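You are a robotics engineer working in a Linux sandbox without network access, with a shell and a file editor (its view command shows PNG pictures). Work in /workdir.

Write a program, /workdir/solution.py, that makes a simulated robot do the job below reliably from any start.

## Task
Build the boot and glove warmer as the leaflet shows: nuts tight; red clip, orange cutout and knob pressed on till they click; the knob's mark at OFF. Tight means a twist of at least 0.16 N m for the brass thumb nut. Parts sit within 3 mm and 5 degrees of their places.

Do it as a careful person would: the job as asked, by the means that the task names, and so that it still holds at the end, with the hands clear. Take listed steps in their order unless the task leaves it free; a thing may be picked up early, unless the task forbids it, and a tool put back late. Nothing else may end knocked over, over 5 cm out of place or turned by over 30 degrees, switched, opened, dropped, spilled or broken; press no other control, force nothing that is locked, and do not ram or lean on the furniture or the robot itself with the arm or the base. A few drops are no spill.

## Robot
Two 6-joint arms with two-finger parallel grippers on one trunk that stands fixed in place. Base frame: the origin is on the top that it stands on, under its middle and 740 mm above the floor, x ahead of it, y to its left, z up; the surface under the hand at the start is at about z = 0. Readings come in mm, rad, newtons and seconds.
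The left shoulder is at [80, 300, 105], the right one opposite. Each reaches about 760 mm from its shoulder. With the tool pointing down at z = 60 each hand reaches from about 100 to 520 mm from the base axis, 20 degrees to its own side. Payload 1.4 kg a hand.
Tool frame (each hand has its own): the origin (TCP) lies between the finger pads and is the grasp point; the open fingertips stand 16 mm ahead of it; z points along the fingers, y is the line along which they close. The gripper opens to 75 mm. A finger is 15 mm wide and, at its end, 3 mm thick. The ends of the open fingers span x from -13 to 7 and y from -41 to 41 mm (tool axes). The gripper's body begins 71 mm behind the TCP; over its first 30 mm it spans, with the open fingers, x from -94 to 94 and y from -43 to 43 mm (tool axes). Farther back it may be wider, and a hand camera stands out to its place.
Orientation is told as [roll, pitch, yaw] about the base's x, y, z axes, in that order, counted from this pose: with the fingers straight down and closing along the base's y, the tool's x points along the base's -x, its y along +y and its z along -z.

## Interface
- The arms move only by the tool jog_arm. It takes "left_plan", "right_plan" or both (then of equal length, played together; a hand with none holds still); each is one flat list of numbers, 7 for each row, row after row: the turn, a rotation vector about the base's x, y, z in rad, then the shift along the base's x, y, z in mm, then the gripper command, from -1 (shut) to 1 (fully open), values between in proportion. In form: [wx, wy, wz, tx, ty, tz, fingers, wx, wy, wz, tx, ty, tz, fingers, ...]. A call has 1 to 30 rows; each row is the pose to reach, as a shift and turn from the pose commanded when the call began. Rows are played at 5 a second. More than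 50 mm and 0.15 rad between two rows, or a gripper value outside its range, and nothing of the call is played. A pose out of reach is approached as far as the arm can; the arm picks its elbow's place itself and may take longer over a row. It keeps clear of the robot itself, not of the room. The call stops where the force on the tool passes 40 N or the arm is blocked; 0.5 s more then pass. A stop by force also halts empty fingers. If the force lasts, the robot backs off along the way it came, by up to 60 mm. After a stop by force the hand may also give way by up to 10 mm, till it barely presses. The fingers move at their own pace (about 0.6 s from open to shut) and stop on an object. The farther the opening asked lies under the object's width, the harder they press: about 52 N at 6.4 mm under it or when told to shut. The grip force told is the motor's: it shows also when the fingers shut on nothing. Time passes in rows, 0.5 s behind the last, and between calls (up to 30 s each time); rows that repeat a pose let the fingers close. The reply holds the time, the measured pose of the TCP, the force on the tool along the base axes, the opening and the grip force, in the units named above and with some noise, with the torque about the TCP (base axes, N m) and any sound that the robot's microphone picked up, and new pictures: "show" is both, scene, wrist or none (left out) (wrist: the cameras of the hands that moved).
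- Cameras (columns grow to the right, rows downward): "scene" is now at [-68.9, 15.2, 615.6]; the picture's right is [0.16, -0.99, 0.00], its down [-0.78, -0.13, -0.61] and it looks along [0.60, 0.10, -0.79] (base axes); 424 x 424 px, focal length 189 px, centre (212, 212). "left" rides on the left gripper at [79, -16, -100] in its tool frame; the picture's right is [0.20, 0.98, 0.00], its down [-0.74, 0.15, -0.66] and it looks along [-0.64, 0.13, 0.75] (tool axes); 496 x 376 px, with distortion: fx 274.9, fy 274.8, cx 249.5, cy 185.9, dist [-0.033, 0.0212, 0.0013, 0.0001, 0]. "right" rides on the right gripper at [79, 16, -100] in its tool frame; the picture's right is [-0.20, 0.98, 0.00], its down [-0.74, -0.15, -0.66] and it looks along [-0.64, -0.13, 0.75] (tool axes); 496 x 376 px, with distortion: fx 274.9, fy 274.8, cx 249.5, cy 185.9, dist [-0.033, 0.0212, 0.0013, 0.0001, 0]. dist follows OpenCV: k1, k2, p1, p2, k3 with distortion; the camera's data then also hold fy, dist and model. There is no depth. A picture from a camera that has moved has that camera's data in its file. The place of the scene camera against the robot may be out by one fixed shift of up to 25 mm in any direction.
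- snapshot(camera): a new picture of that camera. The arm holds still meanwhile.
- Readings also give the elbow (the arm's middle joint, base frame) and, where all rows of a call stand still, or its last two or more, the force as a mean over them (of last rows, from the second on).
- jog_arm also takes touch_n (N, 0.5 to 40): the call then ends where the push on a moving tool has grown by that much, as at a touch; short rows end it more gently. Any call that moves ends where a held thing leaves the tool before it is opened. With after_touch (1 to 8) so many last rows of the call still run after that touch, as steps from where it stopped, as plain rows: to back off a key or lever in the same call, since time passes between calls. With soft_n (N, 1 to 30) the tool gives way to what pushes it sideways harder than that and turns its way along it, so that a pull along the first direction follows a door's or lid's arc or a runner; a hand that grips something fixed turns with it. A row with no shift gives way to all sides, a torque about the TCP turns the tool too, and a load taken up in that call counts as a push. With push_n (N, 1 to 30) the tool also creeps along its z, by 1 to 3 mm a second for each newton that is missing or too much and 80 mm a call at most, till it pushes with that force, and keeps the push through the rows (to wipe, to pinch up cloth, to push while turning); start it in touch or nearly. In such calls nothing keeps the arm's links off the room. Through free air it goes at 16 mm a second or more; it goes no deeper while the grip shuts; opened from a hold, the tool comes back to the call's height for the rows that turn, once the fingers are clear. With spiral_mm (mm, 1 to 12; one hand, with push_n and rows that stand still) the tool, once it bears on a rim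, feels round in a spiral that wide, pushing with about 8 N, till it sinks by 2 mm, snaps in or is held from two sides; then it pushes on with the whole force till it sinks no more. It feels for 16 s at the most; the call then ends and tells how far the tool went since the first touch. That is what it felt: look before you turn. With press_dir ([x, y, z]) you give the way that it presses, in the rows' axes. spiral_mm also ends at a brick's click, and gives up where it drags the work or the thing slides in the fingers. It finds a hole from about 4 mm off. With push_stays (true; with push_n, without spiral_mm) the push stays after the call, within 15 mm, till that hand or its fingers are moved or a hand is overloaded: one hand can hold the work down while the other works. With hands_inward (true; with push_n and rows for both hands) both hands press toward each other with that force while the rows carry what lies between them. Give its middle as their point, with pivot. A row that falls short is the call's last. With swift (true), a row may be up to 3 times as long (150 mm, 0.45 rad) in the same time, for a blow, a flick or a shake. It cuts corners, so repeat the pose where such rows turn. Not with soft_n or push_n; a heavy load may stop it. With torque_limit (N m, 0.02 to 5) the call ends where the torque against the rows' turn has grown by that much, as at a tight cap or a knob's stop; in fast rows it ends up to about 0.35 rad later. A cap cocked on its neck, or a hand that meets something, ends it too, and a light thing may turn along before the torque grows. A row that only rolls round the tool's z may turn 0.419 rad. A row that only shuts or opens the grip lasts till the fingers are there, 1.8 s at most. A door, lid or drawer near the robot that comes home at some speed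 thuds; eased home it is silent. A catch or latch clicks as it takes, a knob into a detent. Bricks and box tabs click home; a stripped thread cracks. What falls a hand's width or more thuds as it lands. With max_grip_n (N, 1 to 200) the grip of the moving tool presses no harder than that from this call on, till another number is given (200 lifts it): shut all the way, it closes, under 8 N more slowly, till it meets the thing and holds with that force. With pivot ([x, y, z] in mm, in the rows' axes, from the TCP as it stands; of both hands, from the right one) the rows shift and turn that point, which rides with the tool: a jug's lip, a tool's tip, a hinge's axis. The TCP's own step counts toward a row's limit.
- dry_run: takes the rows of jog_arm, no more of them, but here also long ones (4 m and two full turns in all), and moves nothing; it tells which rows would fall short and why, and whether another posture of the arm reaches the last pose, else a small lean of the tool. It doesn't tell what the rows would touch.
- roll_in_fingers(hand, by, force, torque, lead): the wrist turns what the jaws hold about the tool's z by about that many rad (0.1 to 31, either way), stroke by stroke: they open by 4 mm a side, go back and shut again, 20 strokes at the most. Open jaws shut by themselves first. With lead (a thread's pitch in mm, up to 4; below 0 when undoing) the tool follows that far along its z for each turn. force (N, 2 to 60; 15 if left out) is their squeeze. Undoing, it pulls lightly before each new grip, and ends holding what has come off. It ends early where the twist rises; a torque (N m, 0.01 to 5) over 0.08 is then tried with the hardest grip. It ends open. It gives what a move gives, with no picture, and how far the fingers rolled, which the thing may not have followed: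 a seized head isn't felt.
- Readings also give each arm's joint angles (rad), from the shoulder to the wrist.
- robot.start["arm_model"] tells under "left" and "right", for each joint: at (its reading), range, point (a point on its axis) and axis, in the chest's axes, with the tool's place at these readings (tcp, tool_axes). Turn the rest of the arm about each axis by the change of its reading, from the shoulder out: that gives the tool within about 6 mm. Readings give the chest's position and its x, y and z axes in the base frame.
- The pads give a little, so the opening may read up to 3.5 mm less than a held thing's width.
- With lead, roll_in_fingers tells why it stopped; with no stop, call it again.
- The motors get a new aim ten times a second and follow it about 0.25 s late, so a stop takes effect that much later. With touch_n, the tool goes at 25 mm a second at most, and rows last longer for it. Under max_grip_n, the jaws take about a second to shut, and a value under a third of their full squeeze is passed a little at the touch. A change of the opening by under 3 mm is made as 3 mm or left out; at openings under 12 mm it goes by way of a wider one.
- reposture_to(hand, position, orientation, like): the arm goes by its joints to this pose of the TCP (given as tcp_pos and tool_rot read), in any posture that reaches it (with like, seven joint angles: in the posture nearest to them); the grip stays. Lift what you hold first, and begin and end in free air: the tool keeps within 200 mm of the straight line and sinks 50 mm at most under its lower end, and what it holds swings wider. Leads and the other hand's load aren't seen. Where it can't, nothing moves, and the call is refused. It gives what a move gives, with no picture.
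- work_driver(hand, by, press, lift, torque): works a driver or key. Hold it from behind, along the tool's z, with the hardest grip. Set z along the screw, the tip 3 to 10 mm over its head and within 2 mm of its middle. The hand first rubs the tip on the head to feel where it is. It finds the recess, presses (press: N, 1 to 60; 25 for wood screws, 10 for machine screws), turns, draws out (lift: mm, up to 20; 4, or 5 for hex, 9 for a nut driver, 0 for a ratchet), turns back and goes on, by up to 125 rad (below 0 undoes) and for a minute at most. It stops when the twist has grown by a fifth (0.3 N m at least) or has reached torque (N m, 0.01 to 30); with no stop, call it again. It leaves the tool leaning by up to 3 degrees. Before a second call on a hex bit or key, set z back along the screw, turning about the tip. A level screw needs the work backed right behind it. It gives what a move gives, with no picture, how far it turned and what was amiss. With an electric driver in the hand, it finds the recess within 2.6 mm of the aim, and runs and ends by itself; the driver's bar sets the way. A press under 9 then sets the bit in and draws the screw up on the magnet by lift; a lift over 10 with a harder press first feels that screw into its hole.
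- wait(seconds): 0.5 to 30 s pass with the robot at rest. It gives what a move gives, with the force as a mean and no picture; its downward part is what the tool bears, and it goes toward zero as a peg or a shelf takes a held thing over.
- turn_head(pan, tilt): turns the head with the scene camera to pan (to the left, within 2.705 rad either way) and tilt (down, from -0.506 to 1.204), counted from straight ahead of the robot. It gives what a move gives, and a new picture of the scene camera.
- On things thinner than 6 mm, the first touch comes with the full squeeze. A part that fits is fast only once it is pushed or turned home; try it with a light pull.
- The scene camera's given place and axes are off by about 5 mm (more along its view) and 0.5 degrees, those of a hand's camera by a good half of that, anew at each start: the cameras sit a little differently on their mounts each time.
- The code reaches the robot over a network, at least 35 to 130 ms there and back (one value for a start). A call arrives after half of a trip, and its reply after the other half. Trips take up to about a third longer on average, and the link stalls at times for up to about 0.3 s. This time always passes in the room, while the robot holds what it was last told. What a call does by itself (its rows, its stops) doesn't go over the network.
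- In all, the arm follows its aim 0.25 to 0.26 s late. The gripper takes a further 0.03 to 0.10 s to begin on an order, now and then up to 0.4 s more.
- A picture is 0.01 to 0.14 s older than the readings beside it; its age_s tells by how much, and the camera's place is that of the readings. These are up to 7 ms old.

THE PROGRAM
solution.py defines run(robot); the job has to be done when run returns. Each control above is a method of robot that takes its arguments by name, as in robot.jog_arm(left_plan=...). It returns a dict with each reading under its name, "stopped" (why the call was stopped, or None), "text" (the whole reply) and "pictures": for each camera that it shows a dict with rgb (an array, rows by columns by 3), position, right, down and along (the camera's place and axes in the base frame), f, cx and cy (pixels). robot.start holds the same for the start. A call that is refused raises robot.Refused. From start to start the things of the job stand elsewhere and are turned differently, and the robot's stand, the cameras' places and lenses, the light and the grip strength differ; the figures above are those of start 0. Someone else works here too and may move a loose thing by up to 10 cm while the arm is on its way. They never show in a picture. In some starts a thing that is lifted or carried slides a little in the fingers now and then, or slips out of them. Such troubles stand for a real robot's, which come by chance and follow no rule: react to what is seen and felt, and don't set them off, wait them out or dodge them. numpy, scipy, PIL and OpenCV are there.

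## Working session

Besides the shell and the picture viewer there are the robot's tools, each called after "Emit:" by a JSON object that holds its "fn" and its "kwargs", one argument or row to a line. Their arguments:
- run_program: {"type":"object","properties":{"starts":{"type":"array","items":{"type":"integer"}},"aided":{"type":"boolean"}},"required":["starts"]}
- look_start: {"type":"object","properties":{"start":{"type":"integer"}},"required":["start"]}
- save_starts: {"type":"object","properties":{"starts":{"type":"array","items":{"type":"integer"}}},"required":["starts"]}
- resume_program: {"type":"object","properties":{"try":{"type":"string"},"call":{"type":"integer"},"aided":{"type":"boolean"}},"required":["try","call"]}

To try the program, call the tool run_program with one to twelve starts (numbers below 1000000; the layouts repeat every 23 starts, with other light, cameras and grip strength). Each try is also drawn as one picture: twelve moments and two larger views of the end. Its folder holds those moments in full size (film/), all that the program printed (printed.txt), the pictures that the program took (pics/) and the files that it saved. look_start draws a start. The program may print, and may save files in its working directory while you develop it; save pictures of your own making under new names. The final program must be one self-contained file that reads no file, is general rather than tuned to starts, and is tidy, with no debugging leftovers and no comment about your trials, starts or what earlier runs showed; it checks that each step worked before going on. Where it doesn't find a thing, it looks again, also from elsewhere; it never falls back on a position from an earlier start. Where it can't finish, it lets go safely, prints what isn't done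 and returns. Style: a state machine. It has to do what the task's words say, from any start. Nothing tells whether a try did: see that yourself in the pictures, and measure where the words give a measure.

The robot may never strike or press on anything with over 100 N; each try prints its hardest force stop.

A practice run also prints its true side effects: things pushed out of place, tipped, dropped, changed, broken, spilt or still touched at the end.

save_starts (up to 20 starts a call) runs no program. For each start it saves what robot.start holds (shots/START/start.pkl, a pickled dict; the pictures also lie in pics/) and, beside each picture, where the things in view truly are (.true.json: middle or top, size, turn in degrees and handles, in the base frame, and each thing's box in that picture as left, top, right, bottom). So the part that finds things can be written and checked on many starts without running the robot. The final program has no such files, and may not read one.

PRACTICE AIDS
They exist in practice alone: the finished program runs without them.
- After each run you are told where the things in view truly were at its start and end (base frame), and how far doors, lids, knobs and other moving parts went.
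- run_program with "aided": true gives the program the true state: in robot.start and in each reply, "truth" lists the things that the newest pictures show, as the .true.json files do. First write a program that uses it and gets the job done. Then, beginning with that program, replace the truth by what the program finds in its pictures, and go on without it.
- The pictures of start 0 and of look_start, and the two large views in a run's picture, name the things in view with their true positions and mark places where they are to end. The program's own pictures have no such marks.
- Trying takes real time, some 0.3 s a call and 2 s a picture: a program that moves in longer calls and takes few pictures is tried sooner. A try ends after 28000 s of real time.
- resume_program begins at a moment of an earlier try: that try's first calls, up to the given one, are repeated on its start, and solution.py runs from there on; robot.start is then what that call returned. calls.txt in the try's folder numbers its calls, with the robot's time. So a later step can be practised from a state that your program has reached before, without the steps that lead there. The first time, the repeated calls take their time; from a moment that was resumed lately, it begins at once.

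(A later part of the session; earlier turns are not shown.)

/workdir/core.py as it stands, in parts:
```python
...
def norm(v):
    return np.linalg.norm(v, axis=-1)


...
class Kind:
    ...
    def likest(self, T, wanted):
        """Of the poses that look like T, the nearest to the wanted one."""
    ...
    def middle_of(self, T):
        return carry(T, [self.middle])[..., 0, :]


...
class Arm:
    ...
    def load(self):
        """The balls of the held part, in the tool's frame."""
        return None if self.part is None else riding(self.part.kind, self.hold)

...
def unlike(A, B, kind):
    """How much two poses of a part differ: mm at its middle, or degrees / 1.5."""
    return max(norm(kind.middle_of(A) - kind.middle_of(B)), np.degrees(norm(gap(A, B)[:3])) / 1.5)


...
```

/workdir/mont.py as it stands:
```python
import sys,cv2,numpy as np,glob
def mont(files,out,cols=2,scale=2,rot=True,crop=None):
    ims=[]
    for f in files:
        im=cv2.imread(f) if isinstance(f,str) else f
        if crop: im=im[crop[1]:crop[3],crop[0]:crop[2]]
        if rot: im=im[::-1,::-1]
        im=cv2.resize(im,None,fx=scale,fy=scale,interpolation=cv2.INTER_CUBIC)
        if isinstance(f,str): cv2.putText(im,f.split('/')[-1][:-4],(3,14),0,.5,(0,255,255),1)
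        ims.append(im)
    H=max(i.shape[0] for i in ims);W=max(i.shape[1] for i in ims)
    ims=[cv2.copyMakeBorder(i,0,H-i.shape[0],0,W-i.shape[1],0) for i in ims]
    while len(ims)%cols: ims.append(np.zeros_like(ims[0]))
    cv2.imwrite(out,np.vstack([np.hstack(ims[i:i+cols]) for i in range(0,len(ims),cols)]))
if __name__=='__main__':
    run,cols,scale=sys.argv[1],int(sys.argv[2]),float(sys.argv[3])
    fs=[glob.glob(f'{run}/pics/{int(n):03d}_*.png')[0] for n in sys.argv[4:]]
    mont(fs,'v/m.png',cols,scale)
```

```bash
cd /workdir && cat src/k_job.py harness.py n1.py
```

```text
# ---------------------------------------------------------------- looking over the table

CELLS = np.array(list(itertools.product(range(-280, 301, 40), range(-560, 561, 40), [15.0])))
CASE_MARKS = np.array(list(itertools.product((-110, -40, 70), (-110, -40, 40, 110), [40.0])))


class Scout:
    """Takes views of the table with the hands' cameras and finds the loose parts in them."""

    def __init__(self, rig):
        self.rig, self.bench, self.views = rig, rig.bench, []

    @property
    def blockers(self):
        return [(BULK, self.bench.case), (LEAFLET, self.bench.leaflet)]

    def peer(self, arm, points, wants, blockers=()):
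        """Takes a view that shows much of what is wanted and is unlike the last ones. Tells if there was one."""
        rig, wanted = self.rig, wants > 0
        q = viewpoints(arm, rig.rng, 1500)
        worth = sight_quality(arm, q, points[wanted], blockers) @ wants[wanted]
        worth *= 1 - np.minimum(norm((q - arm.aim) * JOINT_REACH) / 3000, 0.5)
        for view in self.views[-8:]:
            if view.hand == arm.hand:
                worth *= np.clip(norm(q - view.q) / 1.2, 0.3, 1)
        best = np.argsort(-worth)[:300]
        best = best[arm.room(q[best], self.bench.obstacles() + [(self.bench.unseen, HERE)], 30, WIDEST) > 22]
        if not len(best) or worth[best[0]] < 0.5:
            return False
        rig.make_room(arm)
        rig.travel(arm, q[best[0]])
        rig.grip(arm, WIDEST)
        self.views.append(rig.look(arm))
        return True

    def cover(self, arm, cells, wants, count):
        """Takes views of the wanted cells on an arm's side, and lowers the wants by what they show."""
        distance = np.array([norm(cells[:, :2] - other.root[:2]) for other in (arm, *self.rig.arms)])
        own, enough = distance[0] < distance.min(0) + 120, min(3, 0.04 * wants.sum())
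        for _ in range(count):
            if (wants * own).sum() < enough or not self.peer(arm, cells, wants * own, self.blockers):
                break
            shown = sight_quality(arm, arm.q[None], cells, self.blockers)[0]
            gain = (wants * own * shown).sum()
            wants *= 0.3 ** shown
            if gain < enough:
                break

    def survey(self):
        """Learns how the arms and cameras truly stand, and finds the leaflet and the parts."""
        rig, bench = self.rig, self.bench
        wants = np.where(clearance(CELLS[:, None], np.zeros(1), self.blockers + [(TRUNK, rig.cal.base())]) > 1, 1.0, 0)
        wants *= np.where(np.abs(CELLS[:, 0] - 60) < 240, 1, 0.5)
        for arm in rig.arms:
            for _ in range(4):
                if self.peer(arm, CASE_MARKS, np.ones(len(CASE_MARKS))):
                    wants *= 0.5 ** sight_quality(arm, arm.q[None], CELLS, self.blockers)[0]
            self.cover(arm, CELLS, wants, 12)
            rig.park(arm)
        for view in self.views:
            if view.sighting.support < 0.5 or view.sighting.count < 400:
                view.camera = rig.cal.camera(view.hand, view.q, view.drift)
        bench.leaflet = find_leaflet(self.views)
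        self.identify(WITHIN_REACH, BARE)

    def search(self, centre, radius, count, afresh):
        """Looks for the missing parts round a point; if afresh, for all the loose parts there."""
        rig, bench = self.rig, self.bench
        area = np.clip([centre[:2] - radius, centre[:2] + radius], *WITHIN_REACH)
        bench.unseen = Solid(Box(*area.T, (0, np.clip(max(kind.size.max() for kind in bench.missing) + 8, 50, 160))))
        cells = CELLS[norm((CELLS - centre)[:, :2]) < radius]
        cells[BULK.distance(carry(inv(bench.case), cells)) < 0, 2] = DECK_TOP + 10
        wants = np.where(clearance(cells[:, None], np.zeros(1), self.blockers + [(TRUNK, rig.cal.base())]) > 1, 1.0, 0)
        for arm in sorted(rig.arms, key=lambda arm: norm(at(arm.tool) - centre)):
            self.cover(arm, cells, wants, count)
        doubted = [part for part in bench.loose if afresh and norm((part.middle - centre)[:2]) < radius - 50]
        bench.parts = [part for part in bench.parts if part not in doubted]
        self.identify(area, bench.ground())

    def identify(self, area, ground):
        bench = self.bench
        finder = Finder(self.views, bench.standing() + [(TRUNK, self.rig.cal.base())], ground, self.rig.rng)
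        found = [Part(kind, T) for kind, T in finder.parts(bench.missing, area)]
        dbg('found', len(self.views), 'views', [(p.kind.name, p.middle.round()) for p in found if len(found) < 9])  #DEV
        bench.parts, bench.unseen, self.views = bench.parts + found, None, []


# ---------------------------------------------------------------- the job, as a state machine

class Job:
    """Each state is a method that does one thing and gives the next state."""
    MOST_SETBACKS = 12
    SEARCHES = ((130, 3, False), (260, 5, True), (1500, 12, True), (1500, 12, True))

    def __init__(self, robot):
        self.rig = Rig(robot)
        self.bench = self.hands = self.scout = self.plan = None
        self.to_do, self.flaws, self.setbacks, self.searches, self.last_seen = list(STEPS), [], 0, 0, np.zeros(3)

    def work(self):
        state = self.begin
        while state:
            state = self.advance(state)
        undone = self.flaws + [f"fitting the {step.kind.name}" for step in self.to_do]
        print("Not done: " + ", ".join(undone) if undone else "The warmer is built.")

    def advance(self, state):
        try:
            return state()
        except (Setback, self.rig.robot.Refused) as setback:
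            print(f"Setback: {setback}")
            self.setbacks += 1
            if isinstance(setback, Missing):
                self.forget(setback.part)
            if self.setbacks > self.MOST_SETBACKS + 3:
                return None
            return self.recover

    def forget(self, part):
        self.last_seen, self.searches = part.middle, 0
        self.bench.parts.remove(part)

    def step_done(self):
        print(f"Fitted the {self.to_do.pop(0).kind.name}.")
        self.setbacks = 0
        return self.choose

    def begin(self):
        """Finds the board with the head's camera and lifts the hands."""
        robot = self.rig.robot
        heads = ((0, 0.9), (0.4, 0.9), (-0.4, 0.9), (0, 1.15), (0, 0.65))
        replies = itertools.chain([robot.start], (robot.turn_head(pan=pan, tilt=tilt) for pan, tilt in heads))
        boards = (find_board(View(r["pictures"]["scene"], camera_of(r["pictures"]["scene"]))) for r in replies)
        board = next((board for board in boards if board is not None), None)
        if board is None:
            print("The board with the case is nowhere to be seen.")
            return None
        self.rig.anchor(board)
        self.bench, self.hands, self.scout = self.rig.bench, Hands(self.rig), Scout(self.rig)
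        for arm in self.rig.arms:
            self.rig.rise(arm)
        return self.survey

    def survey(self):
        for arm in self.rig.arms:
            self.rig.park(arm)
        self.scout.survey()
        self.searches = 2
        return self.choose

    def search(self):
        """Looks for what is missing, each time in a wider circle."""
        self.searches += 1
        self.scout.search(self.last_seen, *self.SEARCHES[self.searches - 1])
        return self.choose

    def choose(self):
        """Decides what to do next."""
        bench = self.bench
        if not self.to_do or self.setbacks > self.MOST_SETBACKS:
            return self.finish
        step, held = self.to_do[0], next((arm.part for arm in bench.arms if arm.part), None)
        if any(part.step is step for part in bench.fitted):
            return self.turn
        parts = [part for part in bench.loose if part.kind is step.kind]
        if not held and bench.missing and self.searches < len(self.SEARCHES) - bool(parts):
            return self.search
        self.plan = self.plan_held(held, step) if held else self.plan_loose(parts, step)
        dbg(self.plan)  #DEV
        if self.plan:
            return self.deliver if held else self.fetch
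        if held or not parts:
            return self.finish
        raise Missing(parts[0])

    def plan_held(self, part, step):
        """The part in the hand goes on to its seat, unless that has failed again or it was only in the way."""
        wanted = part.kind is step.kind
        for least in (0.8, -2) if wanted and self.setbacks % 3 != 2 else ():
            plan = Planner(self.bench, part, 0, least).to_seat(step)
            if plan:
                return plan
        return self.plan_rest(part, 0 if wanted else 120)

    def plan_rest(self, part, away):
        return Planner(self.bench, part).aside(away) or Planner(self.bench, part, 0, -15).aside(0)

    def plan_loose(self, parts, step):
        """The cheapest transfer for a step; else one that clears the way for it; else a tight one."""
        def cheapest(*options):
            plans = [Planner(bench, part, self.setbacks, *options).to_seat(step) for part in parts]
            return min(filter(None, plans), key=lambda plan: plan.cost, default=None)

        def clearing():
            places = np.array([at(bench.seat(step)), *[part.middle for part in parts]])
            near = sorted(bench.loose, key=lambda other: other.kind.solid.distance(carry(inv(other.T), places)).min())
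            for other in [other for other in near if other not in parts][:3]:
                plan = Planner(bench, other, self.setbacks).aside(120)
                if plan and cheapest(0.8, 13, [other]):
                    return plan
            return None

        bench = self.bench
        return cheapest(0.8, 13) or cheapest(-0.5, 8) or clearing() or cheapest(-4, 8)

    def fetch(self):
        """Picks the planned part up, if it is where the plan has it."""
        plan = self.plan
        self.rig.make_room(plan.arm)
        self.hands.approach(plan)
        if unlike(plan.source.T, plan.part.T, plan.part.kind) > 5 + 2 * self.setbacks:
            raise Setback(f"the {plan.part.kind.name} has moved")
        self.hands.grasp(plan)
        if plan.half_done and (plan.target.step.snug or self.setbacks % 2):
            return self.reseat
        self.hands.lift(plan.arm)
        return self.deliver if unlike(inv(plan.grasp), plan.arm.hold, plan.part.kind) < 4 else self.choose

    def deliver(self):
        """Takes the held part to its seat, or sets it down to be taken anew."""
        plan = self.plan
        self.hands.bring(plan)
        if not plan.target.step:
            self.hands.set_down(plan)
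            return self.choose
        return self.after_fit(self.hands.fit(plan, self.hands.enter(plan), wary=True))

    def reseat(self):
        """Presses a part home that has been found in its seat, but not at rest there."""
        plan, self.rig.heard = self.plan, ""
        plan.target.T = plan.part.kind.likest(plan.target.T, plan.part.T)
        return self.after_fit(self.hands.fit(plan, self.hands.sighted_seat(plan), wary=False))

    def after_fit(self, miss):
        kind = self.plan.part.kind
        return self.turn if kind is NUT or kind is KNOB and abs(miss[2]) > rad(2.5) else self.step_done()

    def turn(self):
        """Tightens the nut, or sets the knob's mark to OFF."""
        part = next(part for part in self.bench.fitted if part.step is self.to_do[0])
        turning = Turning(self.rig, part)
        self.rig.make_room(turning.arm)
        if part.kind is NUT:
            turning.tighten()
        elif not turning.zero():
            self.flaws.append("setting the knob's mark to OFF")
        return self.step_done()

    def recover(self):
        """Gets the hands clear after a setback. Where setbacks heap up, what is known of the part is doubted."""
        for arm in self.rig.arms:
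            lost = self.hands.withdraw(arm)
            if lost:
                self.forget(lost)
        if not self.bench.parts:
            return self.survey
        if self.setbacks % 3 == 0 and self.plan and self.plan.part in self.bench.loose:
            self.forget(self.plan.part)
            self.searches = 1
        return self.choose

    def finish(self):
        """Sets down what a hand still holds and parks the arms."""
        for arm in self.rig.arms:
            plan = arm.part and self.plan_rest(arm.part, 0)
            if plan:
                self.hands.bring(plan)
                self.hands.set_down(plan)
            self.rig.grip(arm, max(arm.asked, 40))
            self.rig.park(arm)
        return None


def run(robot):
    Job(robot).work()
"""Development only: records the calls and the views of a try, and checkpoints."""
import pickle,time,os,re,sys,glob,traceback,numpy as np,cv2
import core
from core import *
np.set_printoptions(precision=1,suppress=True,linewidth=190)
cv2.setNumThreads(1)
class Tap:
    def __init__(s,robot): s._r=robot;s.fresh=None;s.start=robot.start;s.Refused=robot.Refused;s.n=0;s.truth={};s.note(robot.start);s.clock=0;s.last=None
    def note(s,r):
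        for t in r.get('truth') or []:
            old=s.truth.setdefault(t['name'],[])
            old[:]=[o for o in old if np.linalg.norm(np.subtract(o['centre'],t['centre']))>12]+[t]
        if r.get('truth'): s.fresh=r['truth']
    def __getattr__(s,n):
        def f(**k):
            r=getattr(s._r,n)(**k);s.note(r);s.n+=1;s.clock=r.get('clock',s.clock);s.last=r;return r
        return f
def slim(v): return dict(rgb=v.rgb,f=v.focal[0],fy=v.focal[1],cx=v.centre[0],cy=v.centre[1],dist=v.lens,camera=v.camera,hand=v.hand,q=v.q,drift=v.drift,tool=v.tool,opening=v.opening,support=v.sighting.support,count=v.sighting.count)
NAMED={**{'K'+k.name:k for k in KIT},**{f'S{i}':s for i,s in enumerate(STEPS)}}
IDS={id(v):k for k,v in NAMED.items()}
class Pk(pickle.Pickler):
    def persistent_id(s,o): return 'robot' if isinstance(o,Tap) else IDS.get(id(o))
def save(o,f):
    with open(f,'wb') as h: Pk(h).dump(o)
def restore(f,robot=None):
    with open(f,'rb') as h:
        u=pickle.Unpickler(h);u.persistent_load=lambda k: robot if k=='robot' else NAMED[k];return u.load()
def deg(g): return np.r_[np.degrees(g[:3]),g[3:]]
def sounds(t): return re.findall(r'[^\n]*(?:sound|hear|click|thud)[^\n]*',t)
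def tilt(T): return np.degrees(np.arccos(np.clip(-T[2,2],-1,1)))
Plan.__repr__=lambda p:f'{p.part.kind.name} {p.arm.hand} c{p.cost:.1f} w{p.width:.0f} t{tilt(p.source.T@p.grasp):.0f}>{tilt(p.target.T@p.grasp):.0f} {at(p.source.T).round()}>{at(p.target.T).round()} hold{at(inv(p.grasp)).round()}'
def remarks(r): return [l for l in r['text'].splitlines() if not re.match('left_|right_|clock|chest|head |truth',l)]
core.deg,core.sounds,core.remarks=deg,sounds,remarks
TAP=[None]
def dbg(*a): print(f'{TAP[0].clock:5.0f}',*a)
def keep(view,rig):
    t=TAP[0];d=slim(view);d['parts']=[(p.kind.name,p.T) for p in rig.bench.parts];arm=[a for a in rig.arms if a.hand==view.hand][0]
    d['held']=arm.part and (rig.bench.parts.index(arm.part),arm.hold);d['truth']=getattr(t,'fresh',None);d['leaflet']=rig.bench.leaflet
    d['case']=rig.bench.case
    d['rgb']=cv2.imencode('.png',d['rgb'])[1];os.makedirs('views',exist_ok=True);pickle.dump(d,open(f'views/{t.n}.pkl','wb'))
    if rig.bench.parts: dbg(f'  [view {t.n}]')
def trace(arm,rows,options):
    with open('trace.pkl','ab') as h: pickle.dump((TAP[0].n,sys._getframe(2).f_code.co_name,arm.hand,arm.aim,rows,arm.q,arm.bias,arm.part and arm.part.kind.name,arm.force),h)
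def start_no(): return int(re.search(r'start(\d+)',os.getcwd()).group(1))
def session(robot,resume=None,skip=False):
    """Gives (job,state). resume: checkpoint file; skip: take the survey's result from an earlier try."""
    sys.stdout=open('log.txt','w',buffering=1)
    robot=TAP[0]=Tap(robot);core.dbg,core.keep,core.trace=dbg,keep,trace
    if resume:
        job,name,robot.n=restore(resume,robot);return job,getattr(job,name)
    job=Job(robot)
    f=f'/workdir/ck/{start_no()}.pkl'
    if skip and os.path.exists(f):
        old=restore(f,robot)[0];job.begin();c=job.rig.cal;o=old.rig.cal
        c.values,c.covariance,c.sightings,c.prior=o.values,o.covariance,o.sightings,o.prior
        job.bench.parts,job.bench.leaflet,job.bench.unseen=old.bench.parts,old.bench.leaflet,None;job.searches=2
        for a in job.rig.arms: job.rig.park(a)
        return job,job.choose
    return job,job.begin
def drive(job,state,until=lambda job:False):
    robot=TAP[0];t=time.time()
    try:
        while state:
            name=state.__name__
            if name in('choose','deliver','turn'):
                save((job,name,robot.n),f'ck{robot.n}.pkl');dbg('==',name,'call',robot.n)
                if name=='choose' and until(job): break
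            if hasattr(job,'advance'): state=job.advance(state)
            else: state=state()
            if name=='survey' and state.__name__=='choose': os.makedirs('/workdir/ck',exist_ok=True);save((job,'choose',robot.n),f'/workdir/ck/{start_no()}.pkl')
    except Exception: traceback.print_exc(file=sys.stdout)
    dbg('end; cpu',round(time.process_time()),'real',round(time.time()-t))
def fitted(job): return len(STEPS)-len(job.to_do)
"""dev: gathers the candidates of near() on logged views, with right and wrong expectations"""
from vw import *
import re,time
def cases(pat):
    for f in sorted(glob.glob(f'runs/{pat}/log.txt')):
        L=open(f).read().splitlines();run=f.split('/')[1]
        for i,l in enumerate(L):
            if ' near [' in l:
                n=int(re.search(r'view (\d+)',L[i-1]).group(1));g=np.array(l.split('] [')[-1].strip(']').split(),float)
                after=' '.join(L[i+1:i+6]);yield run,n,g,'Setback' in after
def target(v):
    p=carry(v.tool,[[0,0,48]])[0]
    return min(range(len(v.parts)),key=lambda i:v.parts[i][0].solid.distance(carry(inv(v.parts[i][1]),[p]))[0])
def setup(v):
    i=target(v);kind,T=v.parts[i];case=v.d.get('case',HERE)
    things=[(CASE,case),(BOARD,HERE),(PEGS,HERE),(LEAFLET,v.d['leaflet'])]+[(k.solid,P) for j,(k,P) in enumerate(v.parts) if j!=i]
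    return kind,T,things,Ground([(BOARD,HERE),(CASE,case)])
def cands(F,kind,T,others=None):
    views=[F.scenes[0].view]
    poses=nudged(T@pose(kind.middle),planar_moves(9,1,[-8,-4,0,4,8]))@pose(-kind.middle)
    starts=[T,*best_starts(views[0],[(kind.solid,HERE)],T,poses,F.things,2)]
    fits=[refine(views,kind,s,F.things,(1,1,3),(2,2,.5)) for s in starts];ne=len(fits)
    fits+=[F.rested(views,kind,F.guess(F.scenes,kind,r,kind.middle_of(T)).T) for r in kind.rests]
    tot,pos=evidence(F.scenes,kind,np.array([f.T for f in fits]))
    return [(k<ne,f.support,f.even,f.count,tot[k],pos[k],f.T) for k,f in enumerate(fits)]
if __name__=='__main__':
    half=int(sys.argv[1]);out=[];rng=np.random.default_rng(half)
    for k,(run,n,g,bad) in enumerate(cases('01[78]_*')):
        if k%2!=half: continue
        v=getview(run,n);kind,T,things,G=setup(v);F=Finder([v],things,G,rng)
        rec=dict(run=run,n=n,kind=kind.name,T=T,g=g,bad=bad,shown=v.shows(carry(T,kind.solid.dots[0]),things).mean(),tests={})
        rec['tests']['own']=(T,cands(F,kind,T))
        if not bad and kind is not DECK:
            m=kind.middle_of(T);d=about(Z,rng.uniform(0,6.3))@X*rng.uniform(10,45)
            W=G.laid(kind,about(Z,rng.uniform(0,6.3))@axes(T),m+d);rec['tests']['moved']=(W,cands(F,kind,W))
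            if UPSIDE_DOWN is kind.rests[-1]:
                W=G.laid(kind,axes(T)@UPSIDE_DOWN,m);rec['tests']['flip']=(W,cands(F,kind,W))
        out.append(rec)
    pickle.dump(out,open(f'/tmp/n1_{half}.pkl','wb'))
```

```bash
cd /workdir && cat > n2.py <<'E'
from vw import *
R=sum([pickle.load(open(f'/tmp/n1_{h}.pkl','rb')) for h in (0,1)],[])
K={k.name:k for k in KIT}
print(len(R),sum(r['bad'] for r in R))
def show(r,t='own'):
    T,c=r['tests'][t];k=K[r['kind']]
    print(r['run'][4:],r['n'],r['kind'],f"shown {r['shown']:.2f}",'BAD' if r['bad'] else '',t)
    for e,s,ev,n,tot,pos,P in c:
        P=k.likest(P,r['T']);print('    ','E' if e else ' ',f'{s:.2f} {ev:.2f} n{n} tot{tot:.0f} r{tot/(pos+1):.2f} d{unlike(P,r["T"],k):.1f}')
if __name__=='__main__':
    for r in R:
        if r['bad']: show(r)
E
python3 n2.py | head -250
```

```text
322 42
start18 70 heater shown 0.91 BAD own
     E 0.06 0.08 n107 tot-1345 r-0.22 d1.9
     E 0.12 0.15 n104 tot-1293 r-0.22 d7.2
     E 0.14 0.17 n91 tot-1073 r-0.20 d10.9
       0.12 0.11 n119 tot-628 r-0.14 d70.6
       0.08 0.06 n26 tot-184 r-0.07 d82.2
       0.20 0.18 n77 tot158 r0.04 d66.5
start18 90 knob shown 1.00 BAD own
     E 0.83 0.82 n74 tot1788 r0.85 d0.4
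     E 0.83 0.83 n75 tot1765 r0.84 d2.7
     E 0.83 0.82 n75 tot1862 r0.89 d5.3
       0.82 0.82 n74 tot1787 r0.85 d106.5
       0.36 0.35 n92 tot1577 r0.71 d114.9
       0.63 0.61 n93 tot1770 r0.85 d120.0
start10 180 red clip shown 1.00 BAD own
     E 0.02 0.02 n60 tot-623 r-1.00 d1.3
     E 0.10 0.11 n60 tot-607 r-1.00 d7.9
     E 0.10 0.10 n60 tot-573 r-1.00 d12.5
       0.11 0.11 n53 tot-391 r-0.98 d21.2
       0.19 0.21 n77 tot-256 r-0.88 d60.0
       0.02 0.02 n77 tot-511 r-0.93 d120.0
start10 712 long pipe shown 1.00 BAD own
     E 0.92 0.88 n169 tot-281 r-0.07 d1.8
     E 0.93 0.88 n168 tot-298 r-0.07 d1.8
     E 0.92 0.87 n168 tot-77 r-0.02 d1.8
       0.43 0.33 n168 tot493 r0.12 d22.0
       0.11 0.07 n122 tot695 r0.35 d105.4
start11 140 fan wheel shown 1.00 BAD own
     E 0.26 0.26 n277 tot6059 r0.77 d1.3
     E 0.75 0.75 n294 tot6879 r0.89 d5.0
     E 0.74 0.75 n292 tot6807 r0.88 d5.0
       0.65 0.66 n290 tot6894 r0.91 d5.6
       0.25 0.22 n282 tot5769 r0.64 d60.0
       0.65 0.65 n163 tot5971 r0.81 d120.0
start13 82 orange cutout shown 1.00 BAD own
     E 0.79 0.79 n130 tot932 r0.71 d1.0
     E 0.79 0.79 n130 tot932 r0.71 d1.0
     E 0.54 0.53 n130 tot878 r0.66 d2.4
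       0.36 0.36 n118 tot403 r0.32 d60.0
       0.75 0.74 n130 tot824 r0.62 d1.0
       0.47 0.48 n130 tot288 r0.21 d66.5
start13 203 dust filter shown 1.00 BAD own
     E 0.92 0.93 n103 tot11 r0.00 d1.1
     E 0.92 0.93 n103 tot11 r0.00 d1.1
     E 0.57 0.56 n123 tot-645 r-0.12 d2.9
       0.48 0.47 n123 tot-118 r-0.06 d58.3
       0.36 0.37 n80 tot-95 r-0.06 d77.0
       0.23 0.28 n85 tot-238 r-0.12 d79.7
start13 223 dust filter shown 1.00 BAD own
     E 0.92 0.93 n103 tot7 r0.00 d1.3
     E 0.93 0.93 n103 tot7 r0.00 d1.3
     E 0.92 0.93 n103 tot7 r0.00 d1.3
       0.43 0.31 n123 tot-38 r-0.04 d50.3
       0.34 0.31 n113 tot-1126 r-0.42 d68.6
       0.41 0.38 n85 tot-138 r-0.09 d73.8
start13 237 dust filter shown 1.00 BAD own
     E 0.41 0.39 n110 tot187 r0.14 d1.8
     E 0.60 0.57 n123 tot441 r0.42 d6.8
     E 0.51 0.36 n123 tot278 r0.35 d10.5
       0.35 0.32 n98 tot197 r0.42 d60.2
       0.49 0.49 n104 tot-327 r-0.35 d60.1
       0.44 0.46 n85 tot437 r0.42 d6.8
start16 333 thumb nut shown 0.26 BAD own
     E 0.48 0.50 n37 tot69 r0.42 d1.5
     E 0.45 0.46 n35 tot99 r0.57 d1.8
     E 0.47 0.48 n35 tot119 r0.72 d1.8
       0.24 0.24 n59 tot120 r0.42 d35.1
       0.39 0.39 n32 tot269 r0.52 d60.0
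       0.31 0.31 n58 tot123 r0.52 d120.0
start16 359 thumb nut shown 0.10 BAD own
     E 0.48 0.50 n19 tot44 r0.84 d0.7
     E 0.48 0.50 n19 tot22 r0.59 d1.4
     E 0.46 0.48 n18 tot27 r0.96 d2.6
       0.31 0.29 n43 tot117 r0.46 d27.1
       0.37 0.38 n34 tot188 r0.46 d60.0
       0.22 0.23 n86 tot158 r0.44 d120.0
start16 366 thumb nut shown 0.00 BAD own
     E 0.00 0.00 n0 tot0 r0.00 d0.0
       0.31 0.31 n50 tot95 r0.42 d29.7
       0.38 0.38 n44 tot261 r0.47 d60.0
       0.25 0.27 n68 tot92 r0.40 d120.0
start16 392 thumb nut shown 0.91 BAD own
     E 0.23 0.24 n72 tot-117 r-0.08 d1.0
     E 0.33 0.33 n71 tot317 r0.19 d10.7
     E 0.25 0.25 n81 tot-250 r-0.17 d9.6
       0.42 0.41 n81 tot1324 r0.86 d60.0
       0.25 0.24 n71 tot919 r0.52 d46.9
       0.34 0.32 n106 tot1213 r0.87 d60.0
start16 514 thumb nut shown 1.00 BAD own
     E 0.56 0.58 n130 tot-689 r-0.45 d0.7
     E 0.56 0.56 n128 tot-695 r-0.45 d0.8
     E 0.56 0.56 n129 tot-719 r-0.47 d0.8
       0.50 0.50 n88 tot-694 r-0.39 d120.0
       0.36 0.38 n99 tot-89 r-0.07 d60.0
       0.52 0.53 n133 tot-680 r-0.44 d0.5
start16 749 long pipe shown 0.93 BAD own
     E 0.17 0.15 n155 tot-2843 r-0.52 d1.6
     E 0.18 0.19 n145 tot-2701 r-0.50 d9.8
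     E 0.19 0.20 n144 tot-2817 r-0.51 d10.1
       0.15 0.11 n126 tot-1782 r-0.35 d23.8
       0.93 0.87 n96 tot4319 r0.95 d60.2
start19 182 heater shown 1.00 BAD own
     E 0.74 0.73 n107 tot3382 r0.87 d2.1
     E 0.83 0.86 n107 tot3344 r0.85 d2.2
     E 0.83 0.85 n107 tot3365 r0.86 d2.2
       0.82 0.85 n107 tot3376 r0.85 d2.3
       0.31 0.32 n107 tot2331 r0.48 d60.0
       0.61 0.55 n129 tot2716 r0.83 d50.6
start19 206 heater shown 1.00 BAD own
     E 0.88 0.90 n129 tot-623 r-0.15 d0.6
     E 0.88 0.90 n129 tot-623 r-0.15 d0.6
     E 0.88 0.90 n129 tot-622 r-0.15 d0.7
       0.19 0.18 n86 tot177 r0.04 d59.3
       0.11 0.13 n54 tot1952 r0.33 d60.1
       0.16 0.17 n91 tot563 r0.14 d75.1
start19 246 heater shown 1.00 BAD own
     E 0.89 0.89 n129 tot-248 r-0.06 d0.5
     E 0.89 0.89 n129 tot-248 r-0.06 d0.5
     E 0.70 0.53 n129 tot-659 r-0.17 d2.8
       0.11 0.10 n124 tot-154 r-0.03 d31.9
       0.07 0.07 n74 tot2398 r0.39 d60.1
       0.09 0.08 n100 tot-235 r-0.04 d77.7
start19 464 thumb nut shown 1.00 BAD own
     E 0.64 0.65 n87 tot-192 r-0.13 d2.1
     E 0.63 0.64 n87 tot-36 r-0.02 d2.1
     E 0.65 0.65 n87 tot-47 r-0.03 d2.4
       0.48 0.48 n89 tot185 r0.12 d17.7
       0.38 0.40 n100 tot193 r0.14 d39.0
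       0.40 0.40 n134 tot132 r0.09 d102.3
start6 365 thumb nut shown 1.00 BAD own
     E 0.77 0.78 n86 tot1602 r0.96 d1.5
     E 0.77 0.78 n86 tot1602 r0.96 d1.5
     E 0.77 0.79 n86 tot1554 r0.93 d1.5
       0.78 0.79 n85 tot1546 r0.92 d1.5
       0.41 0.42 n98 tot1525 r0.94 d59.6
       0.36 0.35 n131 tot1387 r0.93 d119.6
start7 211 dust filter shown 1.00 BAD own
     E 0.53 0.51 n93 tot2816 r0.73 d2.1
     E 0.50 0.49 n96 tot2786 r0.72 d2.8
     E 0.53 0.53 n103 tot2301 r0.59 d5.1
       0.21 0.26 n115 tot-441 r-0.21 d77.2
       0.82 0.86 n81 tot3185 r0.99 d5.7
       0.22 0.25 n116 tot-564 r-0.30 d58.0
start7 441 thumb nut shown 1.00 BAD own
     E 0.15 0.15 n94 tot-1728 r-1.00 d1.2
     E 0.12 0.11 n94 tot-1594 r-1.00 d8.9
     E 0.15 0.15 n94 tot-1731 r-1.00 d1.4
       0.17 0.18 n71 tot-761 r-0.91 d35.9
       0.35 0.38 n96 tot2206 r0.86 d60.0
       0.14 0.14 n121 tot-1065 r-0.91 d120.0
start8 300 charcoal filter shown 1.00 BAD own
     E 0.91 0.92 n107 tot794 r0.21 d0.3
     E 0.91 0.92 n107 tot794 r0.21 d0.3
     E 0.91 0.92 n107 tot794 r0.21 d0.3
       0.63 0.67 n52 tot2486 r1.00 d13.4
       0.36 0.32 n107 tot-722 r-0.15 d60.0
       0.39 0.42 n44 tot1993 r0.81 d60.0
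start8 306 charcoal filter shown 1.00 BAD own
     E 0.41 0.38 n107 tot3958 r0.79 d1.6
     E 0.38 0.46 n107 tot4554 r0.88 d2.8
     E 0.41 0.38 n107 tot3947 r0.78 d1.7
       0.83 0.85 n107 tot6261 r1.00 d12.5
       0.15 0.17 n107 tot4843 r0.92 d48.0
       0.46 0.48 n103 tot4852 r0.72 d57.2
start9 100 orange cutout shown 1.00 BAD own
     E 0.11 0.10 n120 tot-495 r-0.51 d0.5
     E 0.87 0.90 n119 tot725 r0.76 d11.5
     E 0.45 0.41 n118 tot551 r0.57 d10.5
       0.87 0.88 n120 tot700 r0.74 d11.6
       0.15 0.16 n131 tot383 r0.38 d60.0
       0.79 0.78 n130 tot195 r0.21 d120.0
start18 73 knob shown 1.00 BAD own
     E 0.05 0.05 n75 tot-1884 r-1.00 d0.6
     E 0.13 0.14 n75 tot-1867 r-1.00 d8.1
     E 0.12 0.12 n75 tot-1860 r-1.00 d7.2
       0.02 0.02 n55 tot-609 r-1.00 d77.2
       0.27 0.21 n74 tot-414 r-1.00 d63.2
       0.04 0.04 n63 tot-680 r-1.00 d83.8
start12 343 thumb nut shown 0.95 BAD own
     E 0.20 0.19 n91 tot-1447 r-1.00 d0.2
     E 0.19 0.18 n90 tot-1452 r-1.00 d0.5
     E 0.19 0.18 n90 tot-1455 r-1.00 d0.8
       0.18 0.20 n100 tot-1133 r-1.00 d28.4
       0.10 0.11 n68 tot-420 r-1.00 d60.0
       0.14 0.13 n97 tot-741 r-1.00 d120.0
start13 84 orange cutout shown 1.00 BAD own
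     E 0.47 0.45 n119 tot240 r0.20 d0.5
     E 0.82 0.81 n119 tot878 r0.74 d5.4
     E 0.82 0.81 n119 tot879 r0.75 d5.3
       0.56 0.51 n117 tot654 r0.74 d63.6
       0.83 0.82 n120 tot954 r0.81 d5.2
       0.35 0.33 n129 tot366 r0.45 d59.3
start13 213 dust filter shown 1.00 BAD own
     E 0.94 0.94 n103 tot33 r0.01 d0.8
     E 0.94 0.94 n103 tot34 r0.01 d0.8
     E 0.93 0.94 n103 tot37 r0.01 d1.1
       0.25 0.21 n123 tot-585 r-0.36 d58.1
       0.22 0.23 n111 tot-444 r-0.21 d63.0
       0.39 0.39 n85 tot-161 r-0.08 d74.0
start13 234 dust filter shown 1.00 BAD own
     E 0.45 0.41 n123 tot-2526 r-0.49 d3.1
     E 0.40 0.34 n123 tot-2457 r-0.51 d3.5
     E 0.36 0.27 n123 tot-2230 r-0.39 d10.1
       0.51 0.42 n123 tot317 r0.21 d53.3
       0.60 0.58 n123 tot-467 r-0.45 d73.9
       0.24 0.22 n114 tot-575 r-0.27 d73.0
start13 246 dust filter shown 1.00 BAD own
     E 0.29 0.21 n103 tot-457 r-0.77 d2.8
     E 0.37 0.37 n71 tot310 r0.54 d11.6
     E 0.33 0.24 n74 tot-114 r-0.13 d9.0
       0.23 0.27 n113 tot596 r0.17 d66.7
       0.84 0.85 n123 tot2925 r0.93 d61.4
       0.32 0.29 n86 tot891 r0.32 d38.1
start16 335 thumb nut shown 1.00 BAD own
     E 0.13 0.13 n86 tot-1556 r-0.88 d1.6
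     E 0.18 0.17 n87 tot-1834 r-0.98 d10.2
     E 0.13 0.13 n82 tot-1717 r-0.97 d9.4
       0.72 0.72 n99 tot1242 r0.66 d60.0
       0.28 0.27 n91 tot538 r0.23 d39.4
       0.43 0.43 n121 tot1106 r0.66 d59.3
start16 363 thumb nut shown 1.00 BAD own
     E 0.22 0.21 n95 tot793 r0.47 d1.7
     E 0.32 0.33 n97 tot1452 r0.86 d6.5
     E 0.33 0.35 n98 tot1581 r0.93 d7.2
       0.82 0.82 n86 tot1717 r0.99 d60.0
       0.52 0.52 n86 tot1682 r0.91 d12.8
       0.39 0.39 n131 tot1495 r0.98 d60.0
start16 389 thumb nut shown 0.03 BAD own
     E 0.47 0.52 n12 tot0 r0.00 d0.5
     E 0.47 0.52 n12 tot0 r0.00 d0.5
     E 0.47 0.52 n12 tot0 r0.00 d0.9
       0.30 0.30 n54 tot141 r0.45 d26.1
       0.40 0.40 n36 tot232 r0.43 d60.0
       0.31 0.33 n51 tot74 r0.40 d120.0
start19 187 heater shown 1.00 BAD own
     E 0.87 0.88 n129 tot-732 r-0.18 d0.6
     E 0.87 0.88 n129 tot-732 r-0.18 d0.6
     E 0.87 0.88 n129 tot-734 r-0.18 d0.5
       0.11 0.11 n102 tot-112 r-0.02 d56.0
       0.07 0.07 n62 tot2222 r0.37 d59.7
       0.16 0.15 n89 tot707 r0.18 d69.6
start19 229 heater shown 1.00 BAD own
     E 0.88 0.88 n129 tot-64 r-0.02 d0.5
     E 0.88 0.88 n129 tot-63 r-0.02 d0.5
     E 0.88 0.88 n129 tot-64 r-0.02 d0.5
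       0.26 0.28 n125 tot365 r0.08 d41.3
       0.06 0.05 n79 tot2276 r0.39 d60.1
       0.10 0.11 n126 tot535 r0.11 d71.1
start19 1063 blue nozzle shown 1.00 BAD own
```

```bash
cd /workdir && cat > n3.py <<'E'
from n2 import *
import itertools
def ref(r):
    T,c=r['tests']['own'];k=K[r['kind']]
    b=max(c,key=lambda x:x[1]+0.1*x[0]+0.15*max(0,x[4]/(x[5]+1)))
    return b[6] if b[1]>0.55 and b[3]>40 else None
def pick(c,a,b,te,to,w):
    best=None
    for e,s,ev,n,tot,pos,P in c:
        ratio=np.clip(tot/(pos+30),0,1);s=(w*ev+(1-w)*s)*n/(n+10)
        m=s+a*ratio+b*e
        if best is None or m>best[0]: best=(m,P,e)
    return best[1] if best[0]>te else None
def diff(k,P,Q):
    if k is KNOB: return max(norm(k.middle_of(P)-k.middle_of(Q)),np.degrees(np.arccos(np.clip(P[:3,2]@Q[:3,2],-1,1)))/1.5)
    return unlike(k.likest(P,Q),Q,k)
refs=[ref(r) for r in R]
D={}
for i,(r,Q) in enumerate(zip(R,refs)):
    for t,(T,c) in r['tests'].items():
        for x in c: D[id(x[6])]=None if Q is None else diff(K[r['kind']],x[6],Q)
def run(p,verbose=False):
    C=Counter()
    for r,Q in zip(R,refs):
        for t,(T,c) in r['tests'].items():
            P=pick(c,*p)
            o='none' if P is None and Q is None else 'miss' if P is None else 'ghost' if Q is None else 'ok' if D[id(P)]<4 else 'wrong'
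            C[t,o]+=1
            if verbose and o in verbose and t in verbose: print(o);show(r,t)
    return C
if __name__=='__main__':
  for p in itertools.product((0.1,0.2,0.3),(0.04,0.08),(0.5,0.6,0.7),(0,),(0.5,)):
    C=run(p);print(p,' '.join(f'{t[0]}-{o}:{C[t,o]}' for t in('own','moved','flip') for o in('ok','miss','wrong','ghost','none') if C[t,o]))
E
python3 n3.py
```

```text
322 42
(0.1, 0.04, 0.5, 0, 0.5) o-ok:306 o-wrong:1 o-ghost:2 o-none:13 m-ok:174 m-miss:64 m-wrong:26 m-ghost:1 m-none:3 f-ok:103 f-wrong:26 f-ghost:1 f-none:2
(0.1, 0.04, 0.6, 0, 0.5) o-ok:304 o-miss:2 o-wrong:1 o-ghost:2 o-none:13 m-ok:172 m-miss:79 m-wrong:13 m-ghost:1 m-none:3 f-ok:103 f-miss:2 f-wrong:24 f-ghost:1 f-none:2
(0.1, 0.04, 0.7, 0, 0.5) o-ok:296 o-miss:11 o-ghost:1 o-none:14 m-ok:163 m-miss:98 m-wrong:3 m-none:4 f-ok:95 f-miss:15 f-wrong:19 f-none:3
(0.1, 0.08, 0.5, 0, 0.5) o-ok:306 o-wrong:1 o-ghost:3 o-none:12 m-ok:174 m-miss:63 m-wrong:27 m-ghost:1 m-none:3 f-ok:94 f-wrong:35 f-ghost:1 f-none:2
(0.1, 0.08, 0.6, 0, 0.5) o-ok:305 o-miss:1 o-wrong:1 o-ghost:2 o-none:13 m-ok:172 m-miss:78 m-wrong:14 m-ghost:1 m-none:3 f-ok:94 f-miss:1 f-wrong:34 f-ghost:1 f-none:2
(0.1, 0.08, 0.7, 0, 0.5) o-ok:299 o-miss:8 o-ghost:1 o-none:14 m-ok:163 m-miss:97 m-wrong:4 m-none:4 f-ok:87 f-miss:11 f-wrong:31 f-none:3
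(0.2, 0.04, 0.5, 0, 0.5) o-ok:306 o-wrong:1 o-ghost:4 o-none:11 m-ok:175 m-miss:54 m-wrong:35 m-ghost:1 m-none:3 f-ok:108 f-wrong:21 f-ghost:1 f-none:2
(0.2, 0.04, 0.6, 0, 0.5) o-ok:304 o-miss:2 o-wrong:1 o-ghost:2 o-none:13 m-ok:173 m-miss:70 m-wrong:21 m-ghost:1 m-none:3 f-ok:108 f-wrong:21 f-ghost:1 f-none:2
(0.2, 0.04, 0.7, 0, 0.5) o-ok:301 o-miss:5 o-wrong:1 o-ghost:1 o-none:14 m-ok:172 m-miss:81 m-wrong:11 m-ghost:1 m-none:3 f-ok:108 f-miss:4 f-wrong:17 f-ghost:1 f-none:2
(0.2, 0.08, 0.5, 0, 0.5) o-ok:306 o-wrong:1 o-ghost:5 o-none:10 m-ok:175 m-miss:54 m-wrong:35 m-ghost:1 m-none:3 f-ok:102 f-wrong:27 f-ghost:1 f-none:2
(0.2, 0.08, 0.6, 0, 0.5) o-ok:305 o-miss:1 o-wrong:1 o-ghost:2 o-none:13 m-ok:174 m-miss:69 m-wrong:21 m-ghost:1 m-none:3 f-ok:102 f-wrong:27 f-ghost:1 f-none:2
(0.2, 0.08, 0.7, 0, 0.5) o-ok:302 o-miss:4 o-wrong:1 o-ghost:1 o-none:14 m-ok:172 m-miss:81 m-wrong:11 m-ghost:1 m-none:3 f-ok:102 f-miss:3 f-wrong:24 f-ghost:1 f-none:2
(0.3, 0.04, 0.5, 0, 0.5) o-ok:306 o-wrong:1 o-ghost:6 o-none:9 m-ok:176 m-miss:37 m-wrong:51 m-ghost:1 m-none:3 f-ok:108 f-wrong:21 f-ghost:1 f-none:2
(0.3, 0.04, 0.6, 0, 0.5) o-ok:304 o-miss:2 o-wrong:1 o-ghost:3 o-none:12 m-ok:174 m-miss:59 m-wrong:31 m-ghost:1 m-none:3 f-ok:108 f-wrong:21 f-ghost:1 f-none:2
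(0.3, 0.04, 0.7, 0, 0.5) o-ok:303 o-miss:3 o-wrong:1 o-ghost:1 o-none:14 m-ok:173 m-miss:74 m-wrong:17 m-ghost:1 m-none:3 f-ok:108 f-miss:2 f-wrong:19 f-ghost:1 f-none:2
(0.3, 0.08, 0.5, 0, 0.5) o-ok:306 o-wrong:1 o-ghost:6 o-none:9 m-ok:176 m-miss:37 m-wrong:51 m-ghost:1 m-none:3 f-ok:103 f-wrong:26 f-ghost:1 f-none:2
(0.3, 0.08, 0.6, 0, 0.5) o-ok:305 o-miss:1 o-wrong:1 o-ghost:4 o-none:11 m-ok:174 m-miss:59 m-wrong:31 m-ghost:1 m-none:3 f-ok:103 f-wrong:26 f-ghost:1 f-none:2
(0.3, 0.08, 0.7, 0, 0.5) o-ok:303 o-miss:3 o-wrong:1 o-ghost:1 o-none:14 m-ok:173 m-miss:74 m-wrong:17 m-ghost:1 m-none:3 f-ok:103 f-wrong:26 f-ghost:1 f-none:2
```

```bash
cd /workdir && cat > n4.py <<'E'
from n3 import *
p=(0.2,0.04,0.68,0,0.5)
run(p,('own','miss','wrong','ghost'))
C=Counter()
for r,Q in zip(R,refs):
    for t,(T,c) in r['tests'].items():
        P=pick(c,*p)
        if P is not None and Q is not None and D[id(P)]>=4 and t!='own':
            x=[x for x in c if x[6] is P][0];b=min(c,key=lambda x:D[id(x[6])])
            print(t,r['run'],r['n'],r['kind'],f'chosen {x[0]} {x[1]:.2f} n{x[3]} r{x[4]/(x[5]+1):.2f} d{D[id(P)]:.0f} | nearest {b[1]:.2f} r{b[4]/(b[5]+1):.2f} d{D[id(b[6])]:.0f}')
E
python3 n4.py
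```

```text
322 42
miss
start10 470 thumb nut shown 1.00  own
     E 0.55 0.56 n128 tot776 r0.52 d1.2
     E 0.56 0.57 n129 tot613 r0.41 d1.2
     E 0.56 0.56 n128 tot471 r0.32 d1.2
       0.53 0.54 n89 tot784 r0.46 d120.0
       0.38 0.41 n121 tot988 r0.67 d60.0
       0.36 0.36 n134 tot532 r0.36 d3.9
ghost
start12 188 red clip shown 0.43  own
     E 0.83 0.85 n22 tot184 r0.99 d0.6
     E 0.80 0.81 n21 tot184 r0.99 d0.5
     E 0.83 0.85 n21 tot170 r0.99 d0.6
       0.84 0.85 n21 tot181 r0.99 d0.5
       0.84 0.84 n21 tot183 r0.99 d60.0
       0.69 0.70 n31 tot143 r0.90 d120.0
miss
start13 237 dust filter shown 1.00 BAD own
     E 0.41 0.39 n110 tot187 r0.14 d1.8
     E 0.60 0.57 n123 tot441 r0.42 d6.8
     E 0.51 0.36 n123 tot278 r0.35 d10.5
       0.35 0.32 n98 tot197 r0.42 d60.2
       0.49 0.49 n104 tot-327 r-0.35 d60.1
       0.44 0.46 n85 tot437 r0.42 d6.8
miss
start16 514 thumb nut shown 1.00 BAD own
     E 0.56 0.58 n130 tot-689 r-0.45 d0.7
     E 0.56 0.56 n128 tot-695 r-0.45 d0.8
     E 0.56 0.56 n129 tot-719 r-0.47 d0.8
       0.50 0.50 n88 tot-694 r-0.39 d120.0
       0.36 0.38 n99 tot-89 r-0.07 d60.0
       0.52 0.53 n133 tot-680 r-0.44 d0.5
miss
start19 464 thumb nut shown 1.00 BAD own
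     E 0.64 0.65 n87 tot-192 r-0.13 d2.1
     E 0.63 0.64 n87 tot-36 r-0.02 d2.1
     E 0.65 0.65 n87 tot-47 r-0.03 d2.4
       0.48 0.48 n89 tot185 r0.12 d17.7
       0.38 0.40 n100 tot193 r0.14 d39.0
       0.40 0.40 n134 tot132 r0.09 d102.3
miss
start13 234 dust filter shown 1.00 BAD own
     E 0.45 0.41 n123 tot-2526 r-0.49 d3.1
     E 0.40 0.34 n123 tot-2457 r-0.51 d3.5
     E 0.36 0.27 n123 tot-2230 r-0.39 d10.1
       0.51 0.42 n123 tot317 r0.21 d53.3
       0.60 0.58 n123 tot-467 r-0.45 d73.9
       0.24 0.22 n114 tot-575 r-0.27 d73.0
wrong
start8 304 charcoal filter shown 1.00 BAD own
     E 0.40 0.36 n107 tot-131 r-0.02 d0.8
     E 0.39 0.38 n107 tot-615 r-0.11 d1.1
     E 0.55 0.48 n107 tot-603 r-0.11 d11.7
       0.62 0.69 n52 tot2687 r1.00 d24.9
       0.24 0.33 n129 tot-249 r-0.05 d72.7
       0.65 0.47 n129 tot2461 r0.94 d55.1
flip 017_start18 128 knob chosen True 0.69 n85 r0.93 d120 | nearest 0.69 r0.91 d1
moved 018_start0 39 orange cutout chosen False 0.80 n132 r0.13 d120 | nearest 0.10 r-0.20 d10
flip 018_start10 131 fan wheel chosen True 0.80 n161 r0.74 d120 | nearest 0.77 r0.88 d0
flip 018_start12 137 fan wheel chosen True 0.84 n149 r0.78 d120 | nearest 0.75 r0.88 d0
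moved 018_start12 228 dust filter chosen False 0.79 n99 r0.45 d58 | nearest 0.54 r0.38 d2
moved 018_start12 261 charcoal filter chosen False 0.57 n129 r0.77 d53 | nearest 0.41 r0.68 d15
flip 018_start16 129 fan wheel chosen True 0.76 n165 r0.80 d120 | nearest 0.71 r0.86 d0
moved 018_start16 790 long pipe chosen False 0.64 n119 r0.99 d4 | nearest 0.64 r0.99 d4
flip 018_start19 135 fan wheel chosen True 0.76 n103 r0.67 d120 | nearest 0.72 r0.80 d0
flip 018_start21 130 fan wheel chosen True 0.82 n162 r0.80 d120 | nearest 0.77 r0.87 d0
flip 018_start8 130 fan wheel chosen True 0.82 n136 r0.76 d120 | nearest 0.73 r0.86 d0
moved 018_start8 337 charcoal filter chosen False 0.59 n103 r0.86 d58 | nearest 0.54 r0.73 d8
flip 018_start9 129 fan wheel chosen True 0.74 n165 r0.67 d120 | nearest 0.67 r0.76 d1
flip 017_start14 26 knob chosen True 0.63 n92 r0.80 d119 | nearest 0.10 r0.98 d33
flip 018_start0 63 fan wheel chosen True 0.79 n155 r0.78 d120 | nearest 0.71 r0.84 d0
moved 018_start0 696 long pipe chosen False 0.60 n161 r0.95 d5 | nearest 0.60 r0.95 d5
flip 018_start10 484 thumb nut chosen True 0.70 n88 r0.95 d117 | nearest 0.37 r0.86 d60
flip 018_start11 142 fan wheel chosen True 0.76 n162 r0.83 d120 | nearest 0.44 r0.93 d15
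moved 018_start12 72 orange cutout chosen False 0.68 n120 r0.78 d7 | nearest 0.68 r0.78 d7
flip 018_start12 72 orange cutout chosen False 0.67 n120 r0.79 d7 | nearest 0.67 r0.79 d7
flip 018_start13 128 fan wheel chosen True 0.83 n142 r0.76 d120 | nearest 0.73 r0.85 d0
moved 018_start16 533 thumb nut chosen False 0.55 n125 r0.93 d119 | nearest 0.51 r0.97 d1
flip 018_start16 533 thumb nut chosen True 0.58 n125 r0.92 d118 | nearest 0.51 r0.88 d1
moved 018_start19 346 dust filter chosen False 0.82 n115 r0.91 d57 | nearest 0.64 r0.75 d6
moved 018_start21 712 long pipe chosen True 0.70 n128 r0.42 d6 | nearest 0.70 r0.42 d6
moved 018_start21 754 long pipe chosen False 0.53 n63 r1.00 d16 | nearest 0.53 r1.00 d16
moved 018_start21 790 yellow nozzle chosen False 0.58 n68 r0.91 d61 | nearest 0.55 r0.86 d2
flip 018_start6 126 fan wheel chosen True 0.82 n136 r0.69 d120 | nearest 0.71 r0.83 d0
flip 018_start7 134 fan wheel chosen True 0.84 n140 r0.75 d120 | nearest 0.71 r0.86 d0
moved 018_start8 225 dust filter chosen False 0.64 n123 r0.68 d78 | nearest 0.57 r0.53 d5
moved 018_start9 155 heater chosen False 0.61 n94 r0.98 d5 | nearest 0.61 r0.98 d5
```

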